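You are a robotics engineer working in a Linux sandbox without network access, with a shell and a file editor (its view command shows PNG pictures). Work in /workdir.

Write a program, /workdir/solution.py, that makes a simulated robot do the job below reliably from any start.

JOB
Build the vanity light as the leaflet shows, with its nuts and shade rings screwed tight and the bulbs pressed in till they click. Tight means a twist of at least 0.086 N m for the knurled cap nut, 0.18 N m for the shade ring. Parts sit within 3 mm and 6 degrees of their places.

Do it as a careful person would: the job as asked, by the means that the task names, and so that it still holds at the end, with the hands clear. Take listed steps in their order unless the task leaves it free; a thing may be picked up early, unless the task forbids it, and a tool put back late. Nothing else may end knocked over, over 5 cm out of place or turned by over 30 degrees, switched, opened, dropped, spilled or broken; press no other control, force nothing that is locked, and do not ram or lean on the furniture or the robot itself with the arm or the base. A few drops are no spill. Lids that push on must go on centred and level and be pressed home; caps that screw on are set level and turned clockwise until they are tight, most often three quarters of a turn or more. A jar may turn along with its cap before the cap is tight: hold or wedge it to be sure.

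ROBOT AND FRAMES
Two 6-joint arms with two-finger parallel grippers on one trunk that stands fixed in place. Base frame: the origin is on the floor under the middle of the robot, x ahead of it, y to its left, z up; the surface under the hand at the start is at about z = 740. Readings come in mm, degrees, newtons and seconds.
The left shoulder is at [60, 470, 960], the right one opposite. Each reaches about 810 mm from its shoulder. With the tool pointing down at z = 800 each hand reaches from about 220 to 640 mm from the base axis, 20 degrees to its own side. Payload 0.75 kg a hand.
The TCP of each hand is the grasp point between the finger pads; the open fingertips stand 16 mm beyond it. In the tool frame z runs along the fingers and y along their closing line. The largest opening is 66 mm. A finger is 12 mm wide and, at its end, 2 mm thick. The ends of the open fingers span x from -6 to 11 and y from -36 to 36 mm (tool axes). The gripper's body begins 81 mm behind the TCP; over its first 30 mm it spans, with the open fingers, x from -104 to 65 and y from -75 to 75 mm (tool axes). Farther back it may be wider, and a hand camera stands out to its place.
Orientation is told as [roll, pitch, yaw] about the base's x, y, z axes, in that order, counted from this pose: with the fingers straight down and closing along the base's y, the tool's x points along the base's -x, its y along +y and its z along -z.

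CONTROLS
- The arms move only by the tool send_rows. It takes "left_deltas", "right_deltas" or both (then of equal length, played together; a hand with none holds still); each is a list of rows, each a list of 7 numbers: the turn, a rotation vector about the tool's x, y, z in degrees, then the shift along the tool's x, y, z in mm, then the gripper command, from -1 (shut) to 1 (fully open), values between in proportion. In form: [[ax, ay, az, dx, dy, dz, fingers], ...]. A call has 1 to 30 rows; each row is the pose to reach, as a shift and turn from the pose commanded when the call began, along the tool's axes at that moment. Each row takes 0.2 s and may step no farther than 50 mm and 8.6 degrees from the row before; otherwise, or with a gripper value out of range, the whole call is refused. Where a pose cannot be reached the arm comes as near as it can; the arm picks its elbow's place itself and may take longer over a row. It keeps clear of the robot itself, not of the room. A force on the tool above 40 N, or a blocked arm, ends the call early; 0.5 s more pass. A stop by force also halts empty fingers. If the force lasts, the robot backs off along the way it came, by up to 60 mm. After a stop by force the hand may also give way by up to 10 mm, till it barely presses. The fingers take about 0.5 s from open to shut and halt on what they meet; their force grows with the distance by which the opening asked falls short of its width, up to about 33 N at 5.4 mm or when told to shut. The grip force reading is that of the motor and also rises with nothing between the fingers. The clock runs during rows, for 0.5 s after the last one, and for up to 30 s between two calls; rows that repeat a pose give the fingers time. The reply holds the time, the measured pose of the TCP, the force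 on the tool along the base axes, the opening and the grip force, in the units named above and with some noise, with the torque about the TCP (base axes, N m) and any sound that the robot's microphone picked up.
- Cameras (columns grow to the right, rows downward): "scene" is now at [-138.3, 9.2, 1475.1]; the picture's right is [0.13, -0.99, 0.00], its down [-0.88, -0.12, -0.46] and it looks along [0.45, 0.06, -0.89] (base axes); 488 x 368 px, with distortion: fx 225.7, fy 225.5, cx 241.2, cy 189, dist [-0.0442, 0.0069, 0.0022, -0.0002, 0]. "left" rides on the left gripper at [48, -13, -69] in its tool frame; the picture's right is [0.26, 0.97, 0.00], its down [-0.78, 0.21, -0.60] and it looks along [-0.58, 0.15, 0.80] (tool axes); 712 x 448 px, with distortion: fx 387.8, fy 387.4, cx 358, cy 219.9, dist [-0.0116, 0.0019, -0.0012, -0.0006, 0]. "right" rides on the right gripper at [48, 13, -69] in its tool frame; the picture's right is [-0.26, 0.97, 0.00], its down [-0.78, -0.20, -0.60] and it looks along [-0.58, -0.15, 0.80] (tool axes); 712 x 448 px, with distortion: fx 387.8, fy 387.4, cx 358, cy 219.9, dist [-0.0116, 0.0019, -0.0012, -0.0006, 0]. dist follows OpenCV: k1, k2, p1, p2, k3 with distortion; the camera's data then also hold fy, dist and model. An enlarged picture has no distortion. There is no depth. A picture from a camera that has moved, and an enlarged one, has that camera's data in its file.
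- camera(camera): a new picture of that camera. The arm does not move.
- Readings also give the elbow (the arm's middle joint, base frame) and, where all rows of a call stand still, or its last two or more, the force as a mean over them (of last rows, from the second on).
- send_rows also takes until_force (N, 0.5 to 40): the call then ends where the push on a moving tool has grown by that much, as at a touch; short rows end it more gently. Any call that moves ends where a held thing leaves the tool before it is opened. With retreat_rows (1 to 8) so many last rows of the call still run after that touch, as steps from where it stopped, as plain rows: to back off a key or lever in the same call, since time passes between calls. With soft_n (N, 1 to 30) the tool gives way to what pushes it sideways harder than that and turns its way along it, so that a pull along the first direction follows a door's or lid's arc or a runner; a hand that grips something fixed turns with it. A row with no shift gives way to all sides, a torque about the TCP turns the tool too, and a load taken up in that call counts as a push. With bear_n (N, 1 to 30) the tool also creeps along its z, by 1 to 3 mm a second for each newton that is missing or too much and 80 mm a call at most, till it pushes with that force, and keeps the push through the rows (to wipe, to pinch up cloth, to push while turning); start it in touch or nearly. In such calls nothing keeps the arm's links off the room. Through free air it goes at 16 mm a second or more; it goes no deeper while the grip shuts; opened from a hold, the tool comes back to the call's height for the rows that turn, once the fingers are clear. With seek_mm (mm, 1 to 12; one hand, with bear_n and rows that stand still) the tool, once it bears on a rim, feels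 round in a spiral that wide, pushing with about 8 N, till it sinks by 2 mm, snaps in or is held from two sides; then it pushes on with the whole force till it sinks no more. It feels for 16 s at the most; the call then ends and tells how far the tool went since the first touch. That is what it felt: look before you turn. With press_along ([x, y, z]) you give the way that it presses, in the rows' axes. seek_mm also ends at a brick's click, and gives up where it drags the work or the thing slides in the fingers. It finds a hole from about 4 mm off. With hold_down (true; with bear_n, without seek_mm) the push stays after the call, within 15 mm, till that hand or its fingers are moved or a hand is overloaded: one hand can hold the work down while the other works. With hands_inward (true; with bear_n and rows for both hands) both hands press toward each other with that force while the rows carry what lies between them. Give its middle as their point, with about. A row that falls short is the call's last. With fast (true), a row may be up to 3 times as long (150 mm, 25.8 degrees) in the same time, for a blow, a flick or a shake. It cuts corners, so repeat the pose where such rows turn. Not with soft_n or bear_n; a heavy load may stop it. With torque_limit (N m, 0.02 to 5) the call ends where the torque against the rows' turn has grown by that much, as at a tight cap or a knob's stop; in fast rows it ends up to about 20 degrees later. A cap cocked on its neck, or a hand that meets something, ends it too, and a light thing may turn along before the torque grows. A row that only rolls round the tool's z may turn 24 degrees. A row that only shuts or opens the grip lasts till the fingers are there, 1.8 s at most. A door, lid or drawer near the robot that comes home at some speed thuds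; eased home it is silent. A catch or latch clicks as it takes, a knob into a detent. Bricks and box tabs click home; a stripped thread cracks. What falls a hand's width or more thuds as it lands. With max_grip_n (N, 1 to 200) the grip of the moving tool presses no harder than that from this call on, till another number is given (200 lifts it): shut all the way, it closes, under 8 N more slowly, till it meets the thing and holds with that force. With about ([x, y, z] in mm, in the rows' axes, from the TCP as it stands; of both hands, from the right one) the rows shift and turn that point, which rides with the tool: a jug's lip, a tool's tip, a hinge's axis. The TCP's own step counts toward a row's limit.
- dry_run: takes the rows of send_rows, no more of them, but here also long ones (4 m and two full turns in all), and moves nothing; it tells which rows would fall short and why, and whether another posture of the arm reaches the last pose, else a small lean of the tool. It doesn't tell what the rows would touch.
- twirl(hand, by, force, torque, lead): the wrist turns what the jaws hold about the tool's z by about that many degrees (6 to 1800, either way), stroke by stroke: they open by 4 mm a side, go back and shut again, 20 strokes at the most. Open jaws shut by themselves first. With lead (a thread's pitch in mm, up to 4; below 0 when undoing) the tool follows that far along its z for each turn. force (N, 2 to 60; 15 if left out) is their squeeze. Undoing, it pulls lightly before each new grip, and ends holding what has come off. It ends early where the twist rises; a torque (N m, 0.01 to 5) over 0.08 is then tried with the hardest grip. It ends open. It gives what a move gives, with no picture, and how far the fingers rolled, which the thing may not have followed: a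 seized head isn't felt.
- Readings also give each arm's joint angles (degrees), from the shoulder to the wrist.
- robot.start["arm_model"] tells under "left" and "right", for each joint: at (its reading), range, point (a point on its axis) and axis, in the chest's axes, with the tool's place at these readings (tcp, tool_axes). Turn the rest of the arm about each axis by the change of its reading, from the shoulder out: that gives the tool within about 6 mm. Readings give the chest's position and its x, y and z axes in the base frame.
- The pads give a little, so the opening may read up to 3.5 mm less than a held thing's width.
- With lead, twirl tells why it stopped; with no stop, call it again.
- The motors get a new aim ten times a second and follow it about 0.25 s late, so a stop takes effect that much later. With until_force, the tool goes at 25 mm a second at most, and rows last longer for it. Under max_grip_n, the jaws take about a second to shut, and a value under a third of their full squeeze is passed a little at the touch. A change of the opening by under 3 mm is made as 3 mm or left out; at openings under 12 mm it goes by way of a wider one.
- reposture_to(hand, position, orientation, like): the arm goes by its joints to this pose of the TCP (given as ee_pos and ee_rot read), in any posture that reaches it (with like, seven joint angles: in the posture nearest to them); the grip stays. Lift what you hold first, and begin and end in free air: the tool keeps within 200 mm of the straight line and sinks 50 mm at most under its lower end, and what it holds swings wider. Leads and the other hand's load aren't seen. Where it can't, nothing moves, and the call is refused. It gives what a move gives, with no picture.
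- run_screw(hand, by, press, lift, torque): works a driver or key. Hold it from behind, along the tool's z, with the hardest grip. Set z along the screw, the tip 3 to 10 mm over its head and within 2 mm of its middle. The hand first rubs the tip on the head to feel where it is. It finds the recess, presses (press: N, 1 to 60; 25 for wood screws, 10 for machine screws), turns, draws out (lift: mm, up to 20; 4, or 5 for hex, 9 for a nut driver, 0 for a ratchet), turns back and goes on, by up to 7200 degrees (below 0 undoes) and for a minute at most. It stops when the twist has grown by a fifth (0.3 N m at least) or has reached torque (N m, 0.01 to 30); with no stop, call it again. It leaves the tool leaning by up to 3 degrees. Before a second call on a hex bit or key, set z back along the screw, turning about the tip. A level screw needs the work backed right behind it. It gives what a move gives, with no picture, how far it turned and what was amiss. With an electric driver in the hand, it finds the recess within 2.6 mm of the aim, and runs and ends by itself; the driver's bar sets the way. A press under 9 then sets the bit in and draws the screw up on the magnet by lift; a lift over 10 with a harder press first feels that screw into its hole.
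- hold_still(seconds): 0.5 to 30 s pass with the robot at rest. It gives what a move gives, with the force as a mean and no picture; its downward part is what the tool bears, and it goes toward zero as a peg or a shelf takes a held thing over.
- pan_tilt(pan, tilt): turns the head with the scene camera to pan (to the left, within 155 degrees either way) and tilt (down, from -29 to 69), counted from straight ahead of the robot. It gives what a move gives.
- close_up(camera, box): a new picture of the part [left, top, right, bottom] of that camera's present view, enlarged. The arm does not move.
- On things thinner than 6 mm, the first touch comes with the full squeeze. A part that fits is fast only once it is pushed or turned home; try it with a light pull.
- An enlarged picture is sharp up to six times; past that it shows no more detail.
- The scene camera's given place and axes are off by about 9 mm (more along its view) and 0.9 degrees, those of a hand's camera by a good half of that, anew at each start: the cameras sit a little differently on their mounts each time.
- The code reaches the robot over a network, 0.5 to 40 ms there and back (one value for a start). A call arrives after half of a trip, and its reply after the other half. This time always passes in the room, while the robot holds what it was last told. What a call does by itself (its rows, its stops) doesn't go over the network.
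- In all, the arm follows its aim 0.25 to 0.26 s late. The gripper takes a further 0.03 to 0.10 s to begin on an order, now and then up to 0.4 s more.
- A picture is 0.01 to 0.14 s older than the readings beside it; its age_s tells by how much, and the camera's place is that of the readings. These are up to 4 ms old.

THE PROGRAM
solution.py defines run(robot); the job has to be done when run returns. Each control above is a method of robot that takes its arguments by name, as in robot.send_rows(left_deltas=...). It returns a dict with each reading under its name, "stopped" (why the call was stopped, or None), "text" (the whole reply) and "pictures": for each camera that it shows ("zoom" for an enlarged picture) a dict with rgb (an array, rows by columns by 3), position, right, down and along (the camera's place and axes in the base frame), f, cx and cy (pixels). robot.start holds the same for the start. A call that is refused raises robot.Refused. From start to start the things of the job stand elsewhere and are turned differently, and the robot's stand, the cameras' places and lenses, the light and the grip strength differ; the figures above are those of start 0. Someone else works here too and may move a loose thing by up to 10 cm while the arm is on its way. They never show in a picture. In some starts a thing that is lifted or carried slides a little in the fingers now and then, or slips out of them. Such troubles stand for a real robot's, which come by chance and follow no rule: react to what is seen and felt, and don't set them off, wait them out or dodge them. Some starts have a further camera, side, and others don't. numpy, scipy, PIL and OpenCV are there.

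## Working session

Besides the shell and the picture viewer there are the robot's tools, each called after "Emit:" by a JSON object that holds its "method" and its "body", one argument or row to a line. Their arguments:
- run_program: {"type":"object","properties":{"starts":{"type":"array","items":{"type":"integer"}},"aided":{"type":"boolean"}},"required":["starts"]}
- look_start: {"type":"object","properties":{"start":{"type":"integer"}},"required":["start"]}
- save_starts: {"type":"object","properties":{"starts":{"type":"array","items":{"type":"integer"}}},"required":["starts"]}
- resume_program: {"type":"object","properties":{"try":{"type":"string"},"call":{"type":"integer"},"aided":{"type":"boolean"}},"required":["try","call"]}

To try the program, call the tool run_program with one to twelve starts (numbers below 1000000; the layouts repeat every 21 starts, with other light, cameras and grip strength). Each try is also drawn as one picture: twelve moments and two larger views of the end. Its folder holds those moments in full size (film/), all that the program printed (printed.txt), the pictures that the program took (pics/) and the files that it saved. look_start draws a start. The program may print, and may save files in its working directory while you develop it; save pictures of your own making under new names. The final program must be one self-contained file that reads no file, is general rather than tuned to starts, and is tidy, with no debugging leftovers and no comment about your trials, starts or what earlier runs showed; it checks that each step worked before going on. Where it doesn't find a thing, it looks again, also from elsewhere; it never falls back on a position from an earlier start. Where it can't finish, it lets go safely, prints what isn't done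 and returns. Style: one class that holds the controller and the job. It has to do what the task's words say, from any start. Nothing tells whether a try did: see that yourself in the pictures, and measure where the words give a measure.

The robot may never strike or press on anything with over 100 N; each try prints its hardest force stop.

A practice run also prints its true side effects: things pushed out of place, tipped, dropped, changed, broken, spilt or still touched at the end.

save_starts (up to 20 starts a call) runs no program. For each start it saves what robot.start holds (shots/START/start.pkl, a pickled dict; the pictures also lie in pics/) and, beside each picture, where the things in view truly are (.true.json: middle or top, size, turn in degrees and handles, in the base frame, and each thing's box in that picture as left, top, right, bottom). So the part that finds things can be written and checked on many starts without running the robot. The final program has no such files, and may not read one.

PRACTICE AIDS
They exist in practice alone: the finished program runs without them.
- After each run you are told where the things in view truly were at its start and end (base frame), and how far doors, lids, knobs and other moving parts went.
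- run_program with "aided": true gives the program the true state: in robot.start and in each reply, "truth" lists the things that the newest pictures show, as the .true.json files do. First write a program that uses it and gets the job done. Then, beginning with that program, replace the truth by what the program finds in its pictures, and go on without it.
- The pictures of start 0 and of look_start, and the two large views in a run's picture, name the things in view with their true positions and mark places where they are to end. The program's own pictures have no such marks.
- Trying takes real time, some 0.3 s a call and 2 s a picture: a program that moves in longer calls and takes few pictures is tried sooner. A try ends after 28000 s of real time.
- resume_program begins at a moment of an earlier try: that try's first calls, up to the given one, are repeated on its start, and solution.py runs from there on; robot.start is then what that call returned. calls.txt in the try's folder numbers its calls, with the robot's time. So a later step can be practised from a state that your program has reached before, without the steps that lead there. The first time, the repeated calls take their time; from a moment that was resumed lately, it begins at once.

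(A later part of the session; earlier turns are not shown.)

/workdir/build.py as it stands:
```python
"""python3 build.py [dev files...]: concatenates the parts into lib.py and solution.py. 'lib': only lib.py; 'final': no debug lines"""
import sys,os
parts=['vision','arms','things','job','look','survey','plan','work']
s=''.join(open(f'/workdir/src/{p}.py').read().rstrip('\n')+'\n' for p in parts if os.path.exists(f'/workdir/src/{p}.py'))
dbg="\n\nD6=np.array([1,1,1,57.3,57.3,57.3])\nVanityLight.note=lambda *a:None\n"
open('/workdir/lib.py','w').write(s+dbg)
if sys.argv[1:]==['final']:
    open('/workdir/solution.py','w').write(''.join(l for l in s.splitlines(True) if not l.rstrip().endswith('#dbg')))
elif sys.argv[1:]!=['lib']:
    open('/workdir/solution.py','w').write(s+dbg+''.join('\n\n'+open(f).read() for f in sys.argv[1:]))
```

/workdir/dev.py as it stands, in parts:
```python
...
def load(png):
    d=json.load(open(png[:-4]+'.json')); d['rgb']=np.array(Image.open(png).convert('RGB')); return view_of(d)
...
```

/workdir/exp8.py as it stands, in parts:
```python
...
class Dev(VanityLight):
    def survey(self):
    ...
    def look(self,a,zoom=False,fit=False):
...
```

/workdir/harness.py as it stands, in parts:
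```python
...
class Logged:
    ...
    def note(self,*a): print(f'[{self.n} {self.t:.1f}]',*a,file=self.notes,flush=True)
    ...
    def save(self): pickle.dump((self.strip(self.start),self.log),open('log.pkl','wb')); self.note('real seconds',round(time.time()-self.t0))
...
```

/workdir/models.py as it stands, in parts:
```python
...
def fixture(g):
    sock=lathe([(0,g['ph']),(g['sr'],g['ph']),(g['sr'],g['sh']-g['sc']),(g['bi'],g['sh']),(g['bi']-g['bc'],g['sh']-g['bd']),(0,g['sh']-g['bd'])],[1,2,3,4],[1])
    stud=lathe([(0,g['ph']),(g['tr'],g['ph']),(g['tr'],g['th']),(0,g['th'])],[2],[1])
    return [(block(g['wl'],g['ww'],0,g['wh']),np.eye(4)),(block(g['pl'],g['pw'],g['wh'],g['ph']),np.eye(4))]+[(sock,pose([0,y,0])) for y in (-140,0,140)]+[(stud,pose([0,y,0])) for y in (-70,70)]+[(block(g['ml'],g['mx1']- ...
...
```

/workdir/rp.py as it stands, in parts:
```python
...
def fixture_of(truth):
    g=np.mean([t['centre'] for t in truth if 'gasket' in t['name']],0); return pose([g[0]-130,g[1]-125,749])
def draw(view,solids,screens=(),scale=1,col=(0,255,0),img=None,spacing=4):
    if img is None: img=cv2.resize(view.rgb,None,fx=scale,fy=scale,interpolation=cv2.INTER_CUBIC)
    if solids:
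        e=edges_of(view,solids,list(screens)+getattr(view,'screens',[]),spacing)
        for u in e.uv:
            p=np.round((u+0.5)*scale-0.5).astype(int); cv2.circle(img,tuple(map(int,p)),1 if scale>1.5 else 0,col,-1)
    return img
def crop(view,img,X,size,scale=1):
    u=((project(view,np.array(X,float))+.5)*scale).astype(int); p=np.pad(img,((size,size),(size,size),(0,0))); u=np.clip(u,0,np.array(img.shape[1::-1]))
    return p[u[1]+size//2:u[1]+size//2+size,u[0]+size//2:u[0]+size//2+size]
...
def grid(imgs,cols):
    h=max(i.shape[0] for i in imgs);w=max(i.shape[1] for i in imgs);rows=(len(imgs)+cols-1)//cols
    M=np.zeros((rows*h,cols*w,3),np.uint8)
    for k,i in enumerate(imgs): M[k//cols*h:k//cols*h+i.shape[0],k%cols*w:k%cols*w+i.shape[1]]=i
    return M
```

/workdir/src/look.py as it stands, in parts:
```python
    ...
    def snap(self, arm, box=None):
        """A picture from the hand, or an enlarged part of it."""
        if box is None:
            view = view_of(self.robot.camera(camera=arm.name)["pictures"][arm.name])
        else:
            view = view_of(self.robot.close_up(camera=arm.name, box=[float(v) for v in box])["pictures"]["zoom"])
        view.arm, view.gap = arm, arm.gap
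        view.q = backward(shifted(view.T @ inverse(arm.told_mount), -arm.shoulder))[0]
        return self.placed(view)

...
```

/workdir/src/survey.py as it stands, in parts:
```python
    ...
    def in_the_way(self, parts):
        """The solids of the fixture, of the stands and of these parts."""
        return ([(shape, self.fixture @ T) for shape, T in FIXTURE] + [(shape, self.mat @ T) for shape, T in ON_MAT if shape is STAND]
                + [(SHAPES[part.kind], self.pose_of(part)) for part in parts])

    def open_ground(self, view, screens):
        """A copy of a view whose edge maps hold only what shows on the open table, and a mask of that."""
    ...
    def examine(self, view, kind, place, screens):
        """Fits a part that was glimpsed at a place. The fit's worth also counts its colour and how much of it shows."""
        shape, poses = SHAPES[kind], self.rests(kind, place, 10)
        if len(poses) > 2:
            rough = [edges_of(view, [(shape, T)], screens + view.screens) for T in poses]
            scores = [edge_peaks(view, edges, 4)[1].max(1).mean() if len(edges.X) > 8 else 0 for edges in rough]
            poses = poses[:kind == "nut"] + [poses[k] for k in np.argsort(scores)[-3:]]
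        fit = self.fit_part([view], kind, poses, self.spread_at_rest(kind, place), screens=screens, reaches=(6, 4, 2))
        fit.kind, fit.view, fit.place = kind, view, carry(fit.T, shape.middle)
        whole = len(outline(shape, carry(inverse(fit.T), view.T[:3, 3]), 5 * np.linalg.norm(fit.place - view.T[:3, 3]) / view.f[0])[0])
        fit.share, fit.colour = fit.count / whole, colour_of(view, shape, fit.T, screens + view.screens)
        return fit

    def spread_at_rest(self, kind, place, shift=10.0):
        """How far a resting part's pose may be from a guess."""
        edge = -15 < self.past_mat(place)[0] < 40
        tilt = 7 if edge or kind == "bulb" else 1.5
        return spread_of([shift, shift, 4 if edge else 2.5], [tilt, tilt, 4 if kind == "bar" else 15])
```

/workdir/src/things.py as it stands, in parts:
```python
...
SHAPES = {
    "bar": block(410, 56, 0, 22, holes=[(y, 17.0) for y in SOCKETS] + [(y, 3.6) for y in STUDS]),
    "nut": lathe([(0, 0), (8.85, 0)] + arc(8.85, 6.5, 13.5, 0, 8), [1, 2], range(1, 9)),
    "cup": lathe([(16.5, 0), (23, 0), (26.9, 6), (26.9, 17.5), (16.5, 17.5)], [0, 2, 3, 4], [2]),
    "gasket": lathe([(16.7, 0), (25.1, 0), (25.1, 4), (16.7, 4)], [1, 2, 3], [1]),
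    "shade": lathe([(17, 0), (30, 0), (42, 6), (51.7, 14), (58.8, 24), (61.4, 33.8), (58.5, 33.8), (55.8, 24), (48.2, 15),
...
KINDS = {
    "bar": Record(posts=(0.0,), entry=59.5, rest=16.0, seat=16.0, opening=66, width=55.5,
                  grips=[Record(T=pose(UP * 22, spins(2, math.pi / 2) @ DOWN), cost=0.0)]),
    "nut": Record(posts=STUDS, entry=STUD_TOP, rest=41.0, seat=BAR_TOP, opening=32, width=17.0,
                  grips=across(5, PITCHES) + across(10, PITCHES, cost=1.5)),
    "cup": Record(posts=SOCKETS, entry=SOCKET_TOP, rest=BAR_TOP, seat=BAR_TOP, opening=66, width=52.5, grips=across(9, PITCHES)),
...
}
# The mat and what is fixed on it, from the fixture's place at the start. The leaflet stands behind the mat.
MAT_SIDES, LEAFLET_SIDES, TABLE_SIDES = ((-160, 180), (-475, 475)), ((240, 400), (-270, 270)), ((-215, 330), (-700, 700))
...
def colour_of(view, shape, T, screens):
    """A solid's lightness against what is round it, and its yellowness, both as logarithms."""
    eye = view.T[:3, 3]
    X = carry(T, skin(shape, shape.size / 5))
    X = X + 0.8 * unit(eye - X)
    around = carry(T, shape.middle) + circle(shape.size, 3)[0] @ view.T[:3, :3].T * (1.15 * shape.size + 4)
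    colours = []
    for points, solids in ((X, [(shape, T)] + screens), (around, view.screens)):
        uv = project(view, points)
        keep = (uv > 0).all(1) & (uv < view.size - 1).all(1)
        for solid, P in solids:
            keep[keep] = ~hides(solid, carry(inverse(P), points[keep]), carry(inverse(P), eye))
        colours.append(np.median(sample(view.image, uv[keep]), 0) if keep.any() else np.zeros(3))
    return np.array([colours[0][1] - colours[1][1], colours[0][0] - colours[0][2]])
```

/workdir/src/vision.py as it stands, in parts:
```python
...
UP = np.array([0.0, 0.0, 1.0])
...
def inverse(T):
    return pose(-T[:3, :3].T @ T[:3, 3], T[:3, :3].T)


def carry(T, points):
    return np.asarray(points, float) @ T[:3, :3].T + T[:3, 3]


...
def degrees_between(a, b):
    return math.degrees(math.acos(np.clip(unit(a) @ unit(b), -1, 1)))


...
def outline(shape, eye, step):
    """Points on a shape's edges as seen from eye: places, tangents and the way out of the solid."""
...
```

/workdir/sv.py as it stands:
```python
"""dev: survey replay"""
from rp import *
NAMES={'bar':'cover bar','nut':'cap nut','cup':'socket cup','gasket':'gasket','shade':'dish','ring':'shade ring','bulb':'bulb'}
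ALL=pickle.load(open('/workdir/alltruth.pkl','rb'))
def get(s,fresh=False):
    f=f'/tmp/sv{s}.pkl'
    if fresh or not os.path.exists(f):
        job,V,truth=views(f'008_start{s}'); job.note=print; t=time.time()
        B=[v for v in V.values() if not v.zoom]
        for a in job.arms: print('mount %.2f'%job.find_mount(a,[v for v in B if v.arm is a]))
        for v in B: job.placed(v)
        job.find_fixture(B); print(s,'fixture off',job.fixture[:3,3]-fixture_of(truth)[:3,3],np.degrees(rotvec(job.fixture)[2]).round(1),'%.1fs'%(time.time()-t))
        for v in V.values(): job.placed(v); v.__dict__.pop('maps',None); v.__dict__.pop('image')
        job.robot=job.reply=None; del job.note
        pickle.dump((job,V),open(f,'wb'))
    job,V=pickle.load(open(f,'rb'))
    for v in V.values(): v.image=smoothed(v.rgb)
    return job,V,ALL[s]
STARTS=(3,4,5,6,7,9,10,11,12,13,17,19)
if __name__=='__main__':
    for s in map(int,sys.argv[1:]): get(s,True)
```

```bash
cd /workdir; cat > sv3.py <<'E'
from sv import *
import collections
R=collections.defaultdict(list)
for s in STARTS:
    out=pickle.load(open(f'/tmp/cand{s}.pkl','rb')); job=pickle.load(open(f'/tmp/sv{s}.pkl','rb'))[0]; off=job.fixture[:3,3]-fixture_of(ALL[s])[:3,3]
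    for f in out:
        d=[(np.linalg.norm((np.array(t['centre'])+off-f.place)[:2]),t) for t in ALL[s]]
        dd,t=min(d,key=lambda x:x[0]); tk=[k for k,n in NAMES.items() if n in t['name']]
        lab='TRUE' if dd<(25 if f.kind in('bulb','bar') else 18) and tk==[f.kind] else 'on '+tk[0] if tk and dd<max(t['size'][0]/2,20) and tk!=['bar'] else 'other'
        R[f.kind,lab].append((f.score,f.rough,f.share,*f.colour,f.count,f.zoom,s,f.n,*f.place[:2]))
for k in sorted(R):
    a=np.array(R[k]); b=a[a[:,0]>(0 if k[1]=='TRUE' else .55)]
    if len(b)==0: continue
    P=lambda c:'/'.join('%.2f'%x for x in np.percentile(b[:,c],[0,10,50,90,100]))
    print('%-7s%-10s n%4d/%4d score %s rough %s share %s light %s yellow %s'%(*k,len(b),len(a),P(0),P(1),P(2),P(3),P(4)))
pickle.dump(R,open('/tmp/R.pkl','wb'))
E
python3 sv3.py
```

```text
bar    TRUE       n  36/  36 score 0.52/0.62/0.84/0.88/0.91 rough 0.48/0.51/0.61/0.77/0.84 share 0.24/0.32/0.50/0.81/0.87 light -0.38/-0.31/-0.15/-0.00/0.18 yellow 0.22/0.25/0.37/0.51/0.54
bar    on cup     n   4/  17 score 0.56/0.57/0.60/0.60/0.60 rough 0.47/0.48/0.50/0.51/0.52 share 0.43/0.44/0.47/0.60/0.65 light -0.46/-0.45/-0.43/-0.23/-0.15 yellow 0.05/0.05/0.09/0.25/0.31
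bar    on nut     n   1/   2 score 0.58/0.58/0.58/0.58/0.58 rough 0.51/0.51/0.51/0.51/0.51 share 0.68/0.68/0.68/0.68/0.68 light -0.16/-0.16/-0.16/-0.16/-0.16 yellow 0.34/0.34/0.34/0.34/0.34
bar    other      n 156/ 414 score 0.55/0.56/0.59/0.65/0.83 rough 0.45/0.50/0.58/0.64/0.70 share 0.25/0.49/0.72/0.88/0.90 light -0.55/-0.36/-0.25/-0.09/0.20 yellow 0.03/0.06/0.13/0.36/0.62
bulb   TRUE       n 112/ 112 score 0.27/0.38/0.74/0.87/0.97 rough 0.46/0.49/0.64/0.75/0.82 share 0.10/0.19/0.71/0.88/0.92 light -0.92/-0.15/0.07/0.23/1.10 yellow 0.02/0.09/0.20/0.31/0.55
bulb   on cup     n  42/ 280 score 0.55/0.56/0.67/0.87/0.97 rough 0.46/0.52/0.63/0.79/0.86 share 0.06/0.09/0.14/0.45/0.48 light -0.63/-0.47/-0.19/0.28/0.78 yellow 0.01/0.17/0.32/0.51/0.76
bulb   on gasket  n  47/ 187 score 0.55/0.56/0.59/0.69/0.94 rough 0.49/0.57/0.86/0.89/0.92 share 0.08/0.15/0.33/0.36/0.49 light -0.78/-0.75/-0.70/-0.45/-0.04 yellow 0.06/0.17/0.25/0.43/0.75
bulb   on ring    n  93/ 179 score 0.55/0.58/0.66/0.77/0.89 rough 0.46/0.66/0.86/0.90/0.92 share 0.10/0.18/0.26/0.44/0.70 light -0.62/-0.58/-0.49/-0.39/-0.28 yellow 0.72/0.98/1.14/1.30/1.60
bulb   on shade   n   3/  38 score 0.57/0.58/0.66/0.76/0.79 rough 0.48/0.49/0.54/0.55/0.55 share 0.06/0.07/0.08/0.20/0.23 light -0.48/-0.35/0.17/0.37/0.42 yellow 0.06/0.06/0.08/0.15/0.17
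bulb   other      n 162/ 498 score 0.55/0.58/0.65/0.84/0.98 rough 0.45/0.49/0.60/0.85/0.89 share 0.07/0.14/0.34/0.82/0.89 light -1.17/-0.53/-0.22/0.18/0.42 yellow -0.46/0.09/0.34/1.05/1.34
cup    TRUE       n 247/ 247 score 0.23/0.46/0.80/0.88/0.93 rough 0.45/0.55/0.78/0.86/0.91 share 0.13/0.50/0.77/0.79/0.82 light -0.55/-0.47/-0.29/-0.10/0.16 yellow 0.10/0.22/0.43/0.55/0.65
cup    on bulb    n   1/  61 score 0.56/0.56/0.56/0.56/0.56 rough 0.48/0.48/0.48/0.48/0.48 share 0.22/0.22/0.22/0.22/0.22 light 0.19/0.19/0.19/0.19/0.19 yellow 0.21/0.21/0.21/0.21/0.21
cup    on gasket  n  75/ 196 score 0.55/0.56/0.59/0.70/0.91 rough 0.46/0.62/0.79/0.84/0.86 share 0.11/0.44/0.75/0.76/0.80 light -0.74/-0.62/-0.48/-0.41/-0.35 yellow 0.14/0.33/0.45/0.53/0.62
cup    on ring    n  11/ 225 score 0.55/0.55/0.57/0.59/0.61 rough 0.61/0.63/0.69/0.74/0.80 share 0.61/0.63/0.71/0.73/0.73 light -0.59/-0.57/-0.50/-0.42/-0.38 yellow 1.00/1.00/1.09/1.17/1.26
cup    other      n   2/ 262 score 0.55/0.56/0.58/0.60/0.61 rough 0.58/0.60/0.69/0.77/0.80 share 0.50/0.52/0.62/0.72/0.74 light -0.55/-0.54/-0.51/-0.48/-0.47 yellow 0.99/1.01/1.09/1.17/1.18
gasket TRUE       n 205/ 205 score 0.21/0.35/0.75/0.79/0.87 rough 0.46/0.65/0.87/0.90/0.91 share 0.17/0.81/0.84/0.87/0.89 light -0.74/-0.66/-0.63/-0.34/-0.01 yellow 0.05/0.08/0.17/0.46/0.62
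gasket on bulb    n   2/  87 score 0.57/0.58/0.59/0.60/0.61 rough 0.48/0.49/0.50/0.51/0.52 share 0.28/0.29/0.29/0.29/0.29 light 0.30/0.30/0.32/0.34/0.34 yellow 0.16/0.17/0.21/0.24/0.25
gasket on cup     n  16/ 255 score 0.55/0.56/0.61/0.75/0.88 rough 0.45/0.51/0.62/0.82/0.84 share 0.12/0.15/0.61/0.87/0.88 light -0.57/-0.52/-0.36/-0.22/0.04 yellow 0.08/0.10/0.34/0.61/0.65
gasket on ring    n  83/ 206 score 0.55/0.55/0.58/0.62/0.71 rough 0.52/0.70/0.75/0.81/0.85 share 0.30/0.82/0.84/0.87/0.89 light -0.66/-0.59/-0.34/-0.24/-0.16 yellow 0.72/1.01/1.12/1.33/1.43
gasket on shade   n   2/  85 score 0.59/0.60/0.62/0.64/0.64 rough 0.58/0.58/0.60/0.62/0.63 share 0.82/0.82/0.84/0.86/0.87 light -0.22/-0.22/-0.20/-0.18/-0.18 yellow 0.08/0.08/0.09/0.10/0.11
gasket other      n  70/ 405 score 0.55/0.57/0.62/0.67/0.71 rough 0.54/0.65/0.76/0.81/0.86 share 0.31/0.76/0.84/0.87/0.88 light -0.58/-0.54/-0.37/-0.24/0.01 yellow 0.29/0.93/1.04/1.20/1.35
nut    TRUE       n  71/  71 score 0.35/0.71/0.80/0.86/0.94 rough 0.48/0.57/0.77/0.81/0.89 share 0.32/0.55/0.75/0.83/0.90 light -0.54/-0.45/-0.40/-0.29/-0.17 yellow 0.13/0.20/0.49/0.58/0.71
nut    on bulb    n   2/  13 score 0.58/0.59/0.60/0.61/0.61 rough 0.50/0.50/0.52/0.53/0.54 share 0.20/0.20/0.21/0.22/0.23 light -0.49/-0.46/-0.33/-0.20/-0.17 yellow 0.26/0.28/0.36/0.44/0.46
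nut    on cup     n  14/  85 score 0.55/0.56/0.64/0.82/0.95 rough 0.45/0.46/0.53/0.64/0.69 share 0.21/0.25/0.40/0.73/0.86 light -0.81/-0.69/-0.32/0.18/0.33 yellow 0.02/0.06/0.33/0.48/0.57
nut    on gasket  n   9/  35 score 0.59/0.64/0.70/0.88/0.92 rough 0.46/0.47/0.51/0.58/0.61 share 0.24/0.24/0.37/0.54/0.62 light -0.67/-0.64/-0.58/0.60/0.61 yellow 0.07/0.08/0.20/0.68/0.72
nut    on ring    n  22/  46 score 0.55/0.56/0.61/0.69/0.73 rough 0.45/0.46/0.49/0.53/0.59 share 0.28/0.36/0.74/0.90/0.92 light -0.58/-0.45/-0.26/-0.12/-0.01 yellow 0.90/1.02/1.27/1.56/1.64
nut    on shade   n   3/  13 score 0.79/0.79/0.79/0.90/0.92 rough 0.48/0.49/0.54/0.61/0.62 share 0.27/0.28/0.33/0.35/0.36 light -0.44/-0.43/-0.39/0.12/0.25 yellow 0.09/0.11/0.17/0.38/0.44
nut    other      n 208/ 576 score 0.55/0.56/0.62/0.71/0.84 rough 0.45/0.46/0.53/0.64/0.73 share 0.18/0.33/0.73/0.86/0.97 light -1.17/-0.68/-0.25/0.02/0.75 yellow -0.55/-0.32/0.14/0.57/1.41
ring   TRUE       n 206/ 206 score 0.19/0.40/0.78/0.83/0.91 rough 0.47/0.54/0.83/0.86/0.88 share 0.30/0.67/0.75/0.77/0.81 light -0.60/-0.56/-0.45/-0.35/-0.15 yellow 0.77/0.99/1.12/1.24/1.36
ring   on bulb    n   2/  67 score 0.56/0.56/0.58/0.59/0.60 rough 0.47/0.47/0.47/0.47/0.47 share 0.11/0.13/0.21/0.28/0.30 light -0.05/-0.02/0.09/0.20/0.22 yellow 0.23/0.25/0.33/0.41/0.43
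ring   on cup     n   5/ 248 score 0.55/0.55/0.56/0.77/0.90 rough 0.50/0.50/0.59/0.72/0.76 share 0.11/0.13/0.36/0.64/0.72 light -0.68/-0.60/-0.47/-0.26/-0.13 yellow 0.15/0.18/0.45/0.47/0.48
ring   on ring    n   1/  21 score 0.65/0.65/0.65/0.65/0.65 rough 0.83/0.83/0.83/0.83/0.83 share 0.72/0.72/0.72/0.72/0.72 light -0.51/-0.51/-0.51/-0.51/-0.51 yellow 0.99/0.99/0.99/0.99/0.99
ring   on shade   n   3/  84 score 0.56/0.57/0.57/0.66/0.69 rough 0.47/0.49/0.56/0.63/0.65 share 0.13/0.24/0.67/0.69/0.69 light 0.06/0.06/0.08/0.28/0.32 yellow 0.11/0.12/0.13/0.16/0.16
ring   other      n  44/ 343 score 0.57/0.70/0.77/0.81/0.89 rough 0.50/0.63/0.83/0.86/0.87 share 0.15/0.44/0.76/0.78/0.81 light -1.16/-0.48/-0.43/-0.38/-0.16 yellow 0.14/0.94/1.15/1.24/1.38
shade  TRUE       n 153/ 153 score 0.30/0.56/0.83/0.92/0.95 rough 0.45/0.50/0.70/0.86/0.90 share 0.24/0.74/0.96/1.00/1.02 light -0.33/0.18/0.29/0.37/0.44 yellow 0.00/0.04/0.09/0.15/0.51
shade  on shade   n   7/  48 score 0.56/0.59/0.77/0.77/0.78 rough 0.45/0.49/0.59/0.78/0.78 share 0.35/0.44/0.90/0.95/0.95 light -0.44/-0.34/0.17/0.18/0.19 yellow 0.05/0.06/0.07/0.47/0.53
```

```bash
cd /workdir; cat > sv4.py <<'E'
from sv import *
R=pickle.load(open('/tmp/R.pkl','rb')); ims=[]; cache={}
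a=np.array(R['nut','other']); a=a[(a[:,2]>.55)&(a[:,0]>.66)]; b=np.array(R['nut','TRUE']); b=b[(b[:,0]<.74)|(b[:,2]<.6)]
for lab,rows in (('F',a),('T',b)):
  for r in rows:
    s=int(r[7])
    if s not in cache: cache[s]=pickle.load(open(f'/tmp/sv{s}.pkl','rb'))[1]
    v=cache[s][int(r[8])]; im=cv2.resize(crop(v,v.rgb,[r[9],r[10],757],80),None,fx=2,fy=2).copy()
    cv2.putText(im,'%s%d %.2f %.2f'%(lab,s,r[0],r[1]),(2,12),0,.45,(255,0,255),1); cv2.putText(im,'%.1f %.2f %.2f'%tuple(r[2:5]),(2,154),0,.45,(255,0,255),1); ims.append(im)
save(grid(ims,9))
E
rm -f m1.png; python3 sv4.py
```

```text
(no output)
```

View /workdir/m1.png

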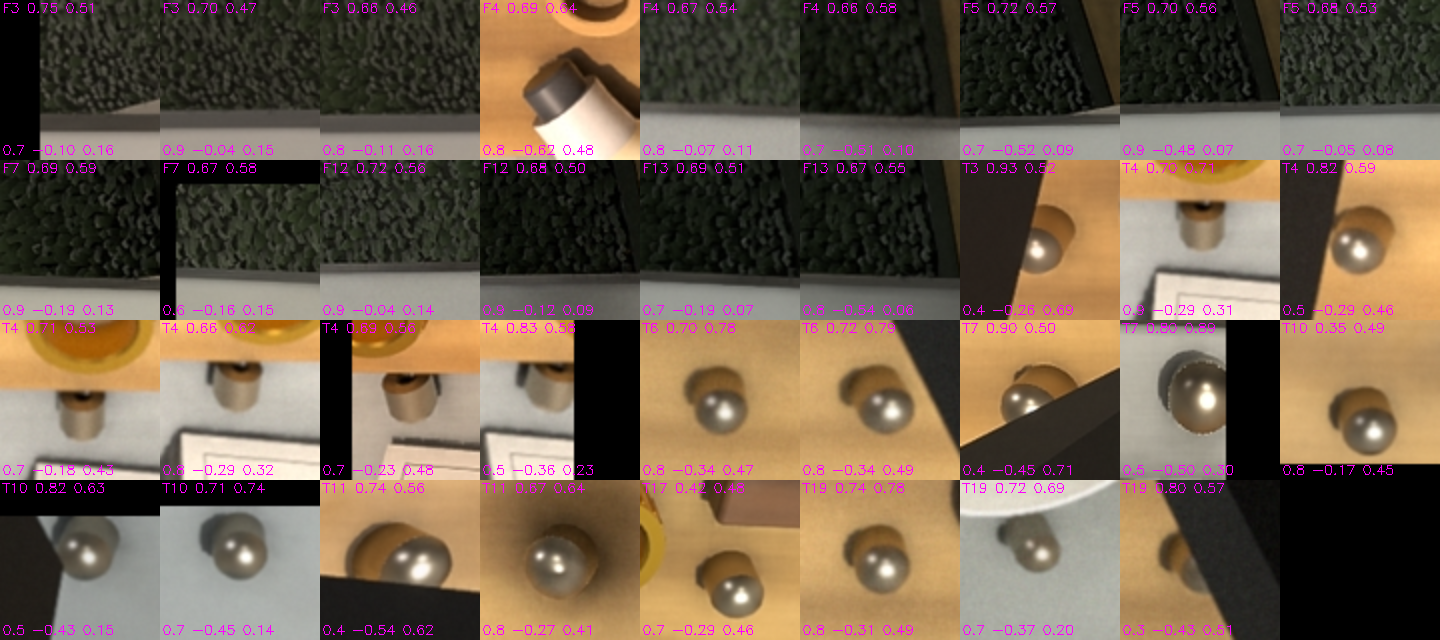

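```bash
cd /workdir; python3 - <<'E'
p='/workdir/src/things.py'; s=open(p).read()
s=s.replace('''    """A solid's lightness against what is round it, and its yellowness, both as logarithms."""''','''    """A solid's lightness against what is round it, its yellowness, and the lightness of what is round it
    against the bright parts of the picture, all as logarithms."""''')
s=s.replace('''    return np.array([colours[0][1] - colours[1][1], colours[0][0] - colours[0][2]])
''','''    own, ground = colours
    return np.array([own[1] - ground[1], own[0] - own[2], ground[1] - np.percentile(view.image[::8, ::8, 1], 85)])
''')
s=s.replace('''# The mat and what is fixed on it''','''# The ranges of lightness and yellowness that colour_of() gives for each kind.
COLOURS = {"bar": ((-0.6, 0.6), (0.1, 0.7)), "nut": ((-0.75, -0.05), (0, 0.85)), "cup": ((-0.7, 0.45), (0, 0.78)),
           "gasket": ((-1.4, -0.25), (-0.1, 0.65)), "shade": ((0, 0.8), (-0.1, 0.35)), "ring": ((-0.8, 0.3), (0.7, 1.9)),
           "bulb": ((-0.25, 0.7), (0, 0.5))}
# The mat and what is fixed on it''')
open(p,'w').write(s)
p='/workdir/src/survey.py'; s=open(p).read()
a=s.index('        fit.kind, fit.view, fit.place'); b=s.index('    def spread_at_rest')
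s=s[:a]+'''        return self.judged(fit, view, kind, screens)

    @staticmethod
    def judged(fit, view, kind, screens):
        """Gives a fit its worth, which also counts its colour and how much of the part shows."""
        shape = SHAPES[kind]
        fit.kind, fit.view, fit.place = kind, view, carry(fit.T, shape.middle)
        step = 5 * max(np.linalg.norm(fit.place - view.T[:3, 3]) - 0.5 * min(shape.size, 100), 40) / view.f[0]
        share = fit.count / len(outline(shape, carry(inverse(fit.T), view.T[:3, 3]), step)[0])
        colour, (low, high) = colour_of(view, shape, fit.T, screens + view.screens), np.transpose([*COLOURS[kind], (-0.9, 9)])
        odd = np.linalg.norm(colour - np.clip(colour, low, high))
        fit.worth = fit.score * min(1, share / (0.45 if kind == "bar" else 0.65)) ** 0.6 / (1 + (odd / 0.3) ** 2)
        return fit

    def sightings(self, grounds, kind, screens):
        """The likeliest parts of a kind in views of the open ground. What shows from two places counts for more."""
        glimpses = [(score, place, view) for view in grounds if view.enlarged == (kind == "nut")
                    for score, place in self.glimpses(view, kind)]
        spots, fits = [], []
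        for glimpse in sorted(glimpses, key=lambda glimpse: -glimpse[0]):
            spot = next((spot for spot in spots if np.linalg.norm((spot[0][1] - glimpse[1])[:2]) < 16), None)
            if spot is None:
                spots.append([glimpse])
            elif not any(np.allclose(glimpse[2].q, view.q, atol=0.01) for _, _, view in spot):
                spot.append(glimpse)
        for spot in spots[:24 if kind == "bulb" else 14]:
            own = sorted((self.examine(view, kind, place, screens) for _, place, view in spot[:3]), key=lambda fit: -fit.worth)
            own[0].worth += 0.25 * max(own[1].worth - 0.4, 0) if len(own) > 1 else 0
            fits.append(own[0])
        return fits

    def take_stock(self, views):
        """Finds the loose parts in views of the table, the larger ones first. Tells whether all were found."""
        known, loose = [part for part in self.parts if part.slot], [part for part in self.parts if not part.slot]

        def missing(kind):
            return len(KINDS[kind].posts) - sum(part.kind == kind for part in known)

        for kinds in (("bar", "shade"), ("bulb", "cup", "gasket", "ring"), ("nut",)):
            screens = self.in_the_way(known)
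            grounds = [self.open_ground(view, screens) for view in views if view.enlarged == (kinds == ("nut",)) and any(map(missing, kinds))]
            fits = [fit for kind in kinds if missing(kind) for fit in self.sightings(grounds, kind, screens)]
            for fit in sorted(fits, key=lambda fit: -fit.worth):
                apart = all(np.linalg.norm((carry(part.T, SHAPES[part.kind].middle) - fit.place)[:2])
                            > 0.6 * (min(SHAPES[part.kind].size, 40) + min(SHAPES[fit.kind].size, 40)) for part in known if not part.slot)
                if apart and fit.worth > 0.5: self.note('  stock', fit.kind, fit.place.round(), '%.2f %.2f' % (fit.worth, fit.score), 'tilt %.0f' % degrees_between(fit.T[:3, 2], UP), '' if missing(fit.kind) else 'SPARE')  #dbg
                if missing(fit.kind) and fit.worth > 0.6 and apart:
                    failed = [grip for part in loose if np.linalg.norm(part.T[:3, 3] - fit.T[:3, 3]) < 20 for grip in part.failed]
                    known.append(Record(kind=fit.kind, T=fit.T, slot=None, failed=failed))
        self.parts = known
        return not any(map(missing, KINDS))

'''+s[b:]
s=s.replace('''for view in grounds if view.enlarged == (kind == "nut")
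                    for score''','''for view in grounds for score''')
s=s.replace('''"""Fits a part that was glimpsed at a place. The fit's worth also counts its colour and how much of it shows."""''','''"""Fits a part that was glimpsed at a place."""''')
open(p,'w').write(s)
p='/workdir/src/look.py'; s=open(p).read()
s=s.replace("view.arm, view.gap = arm, arm.gap","view.arm, view.gap, view.enlarged = arm, arm.gap, box is not None")
open(p,'w').write(s)
E
python3 build.py lib; cat > sv5.py <<'E'
from sv import *
for s in map(int,sys.argv[1:]):
    job,V,truth=get(s); t=time.time(); L=[]; job.note=lambda *a:L.append(a)
    for v in V.values(): v.enlarged=v.zoom
    ok=job.take_stock(list(V.values())); off=job.fixture[:3,3]-fixture_of(truth)[:3,3]; out=''
    for _,k,p,w,tilt,spare in L:
        d=[(np.linalg.norm((np.array(t['centre'])+off-p)[:2]),t) for t in truth if NAMES[k] in t['name']]; dd,tt=min(d,key=lambda x:x[0])
        w=float(w.split()[0]); ti=float(tilt.split()[1])
        if spare or dd>10 or w<.75 or abs(ti-tt['tilt'])>6: out+='\n    %s %s w%.2f d%.0f tilt %.0f/%.0f %s'%(k,p[:2],w,dd,ti,tt['tilt'],spare)
    print(s,ok,len(job.parts),'%.1f s'%(time.time()-t),out)
    del job.note; pickle.dump(job,open(f'/tmp/stock{s}.pkl','wb'))
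E
export OMP_NUM_THREADS=1 OPENBLAS_NUM_THREADS=1; (python3 sv5.py 3 4 5 6 7 9 > /tmp/a.txt 2>&1 & python3 sv5.py 10 11 12 13 17 19 > /tmp/b.txt 2>&1; wait); cat /tmp/a.txt /tmp/b.txt | cut -c1-150
```

```text
3 True 18 20.8 s 
    bar [361. 245.] w0.66 d139 tilt 1/0 SPARE
    bar [347. -34.] w0.54 d140 tilt 1/0 SPARE
    bar [358. 189.] w0.51 d83 tilt 1/0 SPARE
    cup [ 348. -294.] w0.95 d6 tilt 21/0 
    bulb [576. 654.] w0.93 d108 tilt 76/75 
    ring [ 684. -124.] w0.92 d13 tilt 1/0 
    ring [ 573. -344.] w0.85 d216 tilt 0/0 
    bulb [442. 621.] w0.72 d3 tilt 77/76 
    bulb [631. 560.] w0.66 d2 tilt 88/75 
    nut [787. 694.] w0.51 d988 tilt 0/0 SPARE
4 True 18 20.7 s 
    bar [275. 168.] w0.66 d59 tilt 7/0 SPARE
    bar [275. 145.] w0.64 d56 tilt 7/0 SPARE
    bar [274.  88.] w0.64 d84 tilt 7/0 SPARE
    bar [275.  71.] w0.62 d96 tilt 7/0 SPARE
    bar [276. 325.] w0.60 d184 tilt 7/0 SPARE
    bar [274.  13.] w0.60 d148 tilt 6/0 SPARE
    bar [276. 344.] w0.58 d202 tilt 7/0 SPARE
    bar [274. -58.] w0.57 d215 tilt 7/0 SPARE
    bar [ 275. -134.] w0.57 d289 tilt 7/0 SPARE
    bar [274.  26.] w0.56 d136 tilt 7/0 SPARE
    bar [331. 290.] w0.56 d140 tilt 1/0 SPARE
    bar [276. 278.] w0.56 d139 tilt 7/0 SPARE
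    bar [277. 420.] w0.55 d276 tilt 11/0 SPARE
    cup [ 298. -162.] w0.93 d0 tilt 11/0 
    ring [577. -56.] w0.85 d72 tilt 0/0 
    bulb [610. 588.] w0.84 d143 tilt 75/76 
    nut [643. -56.] w0.80 d3 tilt 94/87 
    nut [ 234. -520.] w0.67 d400 tilt 90/0 SPARE
    nut [406. -67.] w0.51 d159 tilt 0/0 SPARE
    nut [ 237. -336.] w0.51 d278 tilt 90/0 SPARE
5 True 18 24.0 s 
    bar [274.  56.] w0.66 d56 tilt 6/0 SPARE
    bar [273.  21.] w0.65 d65 tilt 6/0 SPARE
    bar [274.  75.] w0.64 d60 tilt 6/0 SPARE
    bar [274. -98.] w0.63 d161 tilt 7/0 SPARE
    bar [274. -14.] w0.62 d87 tilt 7/0 SPARE
    bar [274. 117.] w0.62 d85 tilt 6/0 SPARE
    bar [329. -87.] w0.61 d140 tilt 0/0 SPARE
    bar [275. 205.] w0.59 d162 tilt 6/0 SPARE
    bar [275. 264.] w0.58 d218 tilt 6/0 SPARE
    bar [ 274. -123.] w0.58 d184 tilt 7/0 SPARE
    bar [274. 185.] w0.57 d144 tilt 6/0 SPARE
    bar [273. -39.] w0.56 d108 tilt 6/0 SPARE
    bulb [519. 609.] w0.75 d62 tilt 75/90 
    nut [ 235. -365.] w0.72 d47 tilt 90/0 SPARE
    nut [ 238. -458.] w0.71 d85 tilt 90/0 SPARE
    nut [ 238. -433.] w0.66 d64 tilt 90/0 SPARE
    nut [ 238. -562.] w0.65 d183 tilt 90/0 SPARE
    nut [ 235. -624.] w0.60 d245 tilt 90/0 SPARE
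    nut [726. 633.] w0.52 d998 tilt 0/0 SPARE
6 True 18 20.6 s 
    bar [318. 150.] w0.71 d79 tilt 2/0 SPARE
    bar [318.  94.] w0.70 d124 tilt 3/0 SPARE
    bar [314. 376.] w0.67 d184 tilt 12/0 SPARE
    bar [318. 255.] w0.67 d79 tilt 2/0 SPARE
    bar [318. 184.] w0.66 d62 tilt 2/0 SPARE
    bar [313. 267.] w0.62 d91 tilt 12/0 SPARE
    bar [320.  45.] w0.57 d168 tilt 13/0 SPARE
    bar [314. 434.] w0.54 d240 tilt 13/0 SPARE
    ring [597.  36.] w0.85 d85 tilt 0/0 
    bulb [380. 463.] w0.85 d298 tilt 76/76 
    nut [780. 781.] w0.52 d971 tilt 90/0 SPARE
7 True 18 22.1 s 
    bar [278.  21.] w0.68 d64 tilt 6/0 SPARE
    bar [278. 100.] w0.67 d73 tilt 7/0 SPARE
    bar [278.  65.] w0.67 d57 tilt 6/0 SPARE
    bar [334. -88.] w0.67 d141 tilt 1/0 SPARE
    bar [278. -37.] w0.66 d106 tilt 7/0 SPARE
    bar [278. 186.] w0.65 d145 tilt 6/0 SPARE
    bar [278. -87.] w0.63 d150 tilt 7/0 SPARE
    bar [ 278. -125.] w0.62 d186 tilt 6/0 SPARE
    bar [278. 209.] w0.62 d166 tilt 6/0 SPARE
    bar [ 278. -160.] w0.59 d220 tilt 6/0 SPARE
    bar [ 278. -194.] w0.59 d253 tilt 7/0 SPARE
    bar [279. 267.] w0.57 d221 tilt 7/0 SPARE
    bar [279. 295.] w0.54 d248 tilt 6/0 SPARE
    bulb [625. 496.] w0.94 d122 tilt 75/76 
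    bulb [700. 399.] w0.73 d4 tilt 76/76 
    nut [ 241. -527.] w0.66 d188 tilt 90/0 SPARE
    nut [ 240. -548.] w0.62 d208 tilt 90/0 SPARE
    nut [ 243. -625.] w0.60 d285 tilt 90/0 SPARE
    nut [728. 656.] w0.54 d1006 tilt 90/0 SPARE
    nut [725. 625.] w0.50 d976 tilt 90/0 SPARE
9 False 17 19.2 s 
    bar [384.  63.] w0.81 d142 tilt 1/0 SPARE
    bar [329. -21.] w0.76 d232 tilt 16/0 SPARE
    bar [323. 170.] w0.72 d68 tilt 2/0 SPARE
    bar [326.  49.] w0.68 d166 tilt 14/0 SPARE
    bar [323. 152.] w0.67 d79 tilt 2/0 SPARE
    bar [321. 197.] w0.64 d61 tilt 3/0 SPARE
    bar [322. 249.] w0.62 d74 tilt 2/0 SPARE
    bar [320. 393.] w0.58 d198 tilt 5/0 SPARE
    bar [319. 338.] w0.57 d147 tilt 2/0 SPARE
    bar [319. 470.] w0.55 d272 tilt 2/0 SPARE
    bar [327.  75.] w0.54 d141 tilt 14/0 SPARE
    bar [318. 430.] w0.51 d234 tilt 2/0 SPARE
    bulb [560. 685.] w0.84 d107 tilt 87/91 
    nut [660. 673.] w0.52 d770 tilt 92/0 SPARE
10 True 18 21.4 s 
    bar [330. 110.] w0.75 d139 tilt 1/0 SPARE
    bar [276. 254.] w0.72 d56 tilt 6/0 SPARE
    bar [275.  76.] w0.70 d182 tilt 6/0 SPARE
    bar [275.  82.] w0.70 d177 tilt 6/0 SPARE
    bar [275. 133.] w0.70 d129 tilt 6/0 SPARE
    bar [276. 267.] w0.69 d58 tilt 6/0 SPARE
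    bar [275. 223.] w0.67 d62 tilt 6/0 SPARE
    bar [275. 165.] w0.66 d101 tilt 6/0 SPARE
    bar [275. 320.] w0.61 d90 tilt 6/0 SPARE
    bar [331. 389.] w0.59 d140 tilt 1/0 SPARE
    bar [276. 408.] w0.56 d168 tilt 6/0 SPARE
    bar [331. 332.] w0.50 d83 tilt 2/0 SPARE
    ring [352.  -5.] w0.87 d251 tilt 0/0 
    bulb [391. 556.] w0.82 d125 tilt 74/90 
    bulb [704. 575.] w0.67 d4 tilt 74/76 
    nut [ 240. -391.] w0.59 d211 tilt 90/0 SPARE
    nut [ 238. -296.] w0.57 d198 tilt 90/0 SPARE
11 False 17 20.1 s 
    shade [621.  16.] w0.87 d18 tilt 11/10 
    bar [260. 343.] w0.68 d56 tilt 5/0 SPARE
    bar [260. 364.] w0.66 d58 tilt 5/0 SPARE
    bar [260. 249.] w0.66 d114 tilt 9/0 SPARE
    bar [315. 209.] w0.64 d140 tilt 1/0 SPARE
    bar [261. 389.] w0.63 d68 tilt 5/0 SPARE
    bar [259. 201.] w0.62 d158 tilt 5/0 SPARE
    bar [316. 488.] w0.61 d139 tilt 1/0 SPARE
    bar [260. 311.] w0.60 d68 tilt 5/0 SPARE
    bar [261. 451.] w0.60 d116 tilt 5/0 SPARE
    bar [260. 287.] w0.58 d83 tilt 5/0 SPARE
    bar [261. 420.] w0.58 d90 tilt 10/0 SPARE
    bar [262. 542.] w0.50 d201 tilt 5/0 SPARE
    cup [ 351. -128.] w0.88 d12 tilt 18/16 
    ring [564. 115.] w0.86 d102 tilt 0/0 
    bulb [484. 796.] w0.72 d6 tilt 74/90 
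    nut [311.  99.] w0.70 d3 tilt 0/0 
    nut [ 230. -336.] w0.63 d403 tilt 90/0 SPARE
    nut [ 226. -250.] w0.55 d335 tilt 91/0 SPARE
12 True 18 23.1 s 
    bar [273. 176.] w0.75 d63 tilt 11/0 SPARE
    bar [272.  94.] w0.73 d76 tilt 7/0 SPARE
    bar [272.  68.] w0.70 d95 tilt 6/0 SPARE
    bar [271. 117.] w0.66 d63 tilt 6/0 SPARE
    bar [ 270. -173.] w0.65 d324 tilt 7/0 SPARE
    bar [271. 149.] w0.63 d57 tilt 6/0 SPARE
    bar [272. -46.] w0.63 d199 tilt 6/0 SPARE
    bar [ 270. -128.] w0.62 d279 tilt 14/0 SPARE
    bar [272. 259.] w0.61 d127 tilt 7/0 SPARE
    bar [270. -65.] w0.61 d218 tilt 6/0 SPARE
    bar [272. 214.] w0.59 d88 tilt 6/0 SPARE
    bar [311. 285.] w0.57 d141 tilt 3/0 SPARE
    cup [ 276. -303.] w0.98 d5 tilt 10/23 
    nut [ 230. -514.] w0.72 d308 tilt 90/0 SPARE
    nut [ 228. -532.] w0.63 d325 tilt 90/0 SPARE
    nut [ 231. -348.] w0.63 d179 tilt 90/0 SPARE
13 False 17 23.5 s 
    bar [325. 115.] w0.83 d140 tilt 0/0 SPARE
    bar [270. 255.] w0.74 d56 tilt 6/0 SPARE
    bar [270. 271.] w0.68 d58 tilt 5/0 SPARE
    bar [270. 122.] w0.67 d144 tilt 5/0 SPARE
    bar [270. 198.] w0.66 d79 tilt 5/0 SPARE
    bar [325. 171.] w0.63 d84 tilt 1/0 SPARE
    bar [325. 394.] w0.59 d139 tilt 0/0 SPARE
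    bar [270. 355.] w0.56 d115 tilt 5/0 SPARE
    bar [269. 310.] w0.55 d79 tilt 9/0 SPARE
    bar [325. 311.] w0.53 d56 tilt 0/0 SPARE
    ring [544. 136.] w0.91 d79 tilt 0/0 
    bulb [465. 779.] w0.66 d151 tilt 75/87 
    bulb [596. 684.] w0.58 d6 tilt 92/76 
    nut [ 234. -389.] w0.72 d194 tilt 90/0 SPARE
    nut [567. 676.] w0.60 d779 tilt 0/0 SPARE
17 True 18 23.5 s 
    bar [273. 205.] w0.69 d57 tilt 7/0 SPARE
    bar [273. 190.] w0.67 d57 tilt 7/0 SPARE
    bar [273. 158.] w0.67 d68 tilt 7/0 SPARE
    bar [274. 263.] w0.64 d86 tilt 7/0 SPARE
    bar [271.  65.] w0.59 d144 tilt 6/0 SPARE
    bar [274. 350.] w0.59 d163 tilt 8/0 SPARE
    bar [273. 106.] w0.59 d107 tilt 7/0 SPARE
    bar [271. 135.] w0.56 d85 tilt 6/0 SPARE
    bar [275. 289.] w0.52 d107 tilt 11/0 SPARE
    bulb [286. 608.] w0.89 d4 tilt 87/96 
    ring [585. -64.] w0.87 d81 tilt 0/0 
    bulb [689. 546.] w0.79 d332 tilt 77/76 
    nut [455. 668.] w0.53 d685 tilt 3/0 SPARE
19 True 18 23.2 s 
    bar [308.  97.] w0.66 d141 tilt 1/0 SPARE
    bar [304. -78.] w0.61 d316 tilt 3/0 SPARE
    bar [291. 375.] w0.56 d137 tilt 2/0 SPARE
    bar [307. -52.] w0.55 d290 tilt 3/0 SPARE
    bar [305. 153.] w0.51 d85 tilt 2/0 SPARE
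    bar [296. 292.] w0.51 d54 tilt 2/0 SPARE
    bulb [390. 718.] w0.90 d131 tilt 75/76 
    ring [ 491. -263.] w0.88 d286 tilt 2/19 
    bulb [511. 751.] w0.73 d7 tilt 76/76 
    bulb [715. 813.] w0.53 d208 tilt 74/76 SPARE
    nut [658. -95.] w0.88 d4 tilt 89/0 
    nut [ 235. -408.] w0.61 d337 tilt 0/0 SPARE
```

```bash
cd /workdir; cat > sv6.py <<'E'
from sv import *
ims=[]
for s in map(int,sys.argv[1:]):
    job,V,truth=get(s); J=pickle.load(open(f'/tmp/stock{s}.pkl','rb'))
    B=[v for v in V.values() if v.arm.name=='left' and not v.zoom][:2]
    for v in B:
        im=draw(v,[(SHAPES[p.kind],p.T) for p in J.parts],scale=2,spacing=5); ims.append(im[100:760,300:1100])
save(cv2.resize(grid(ims,4),None,fx=.6,fy=.6,interpolation=cv2.INTER_AREA))
E
rm -f m1.png; python3 sv6.py 9 11 13 3 10 7
```

```text
(no output)
```

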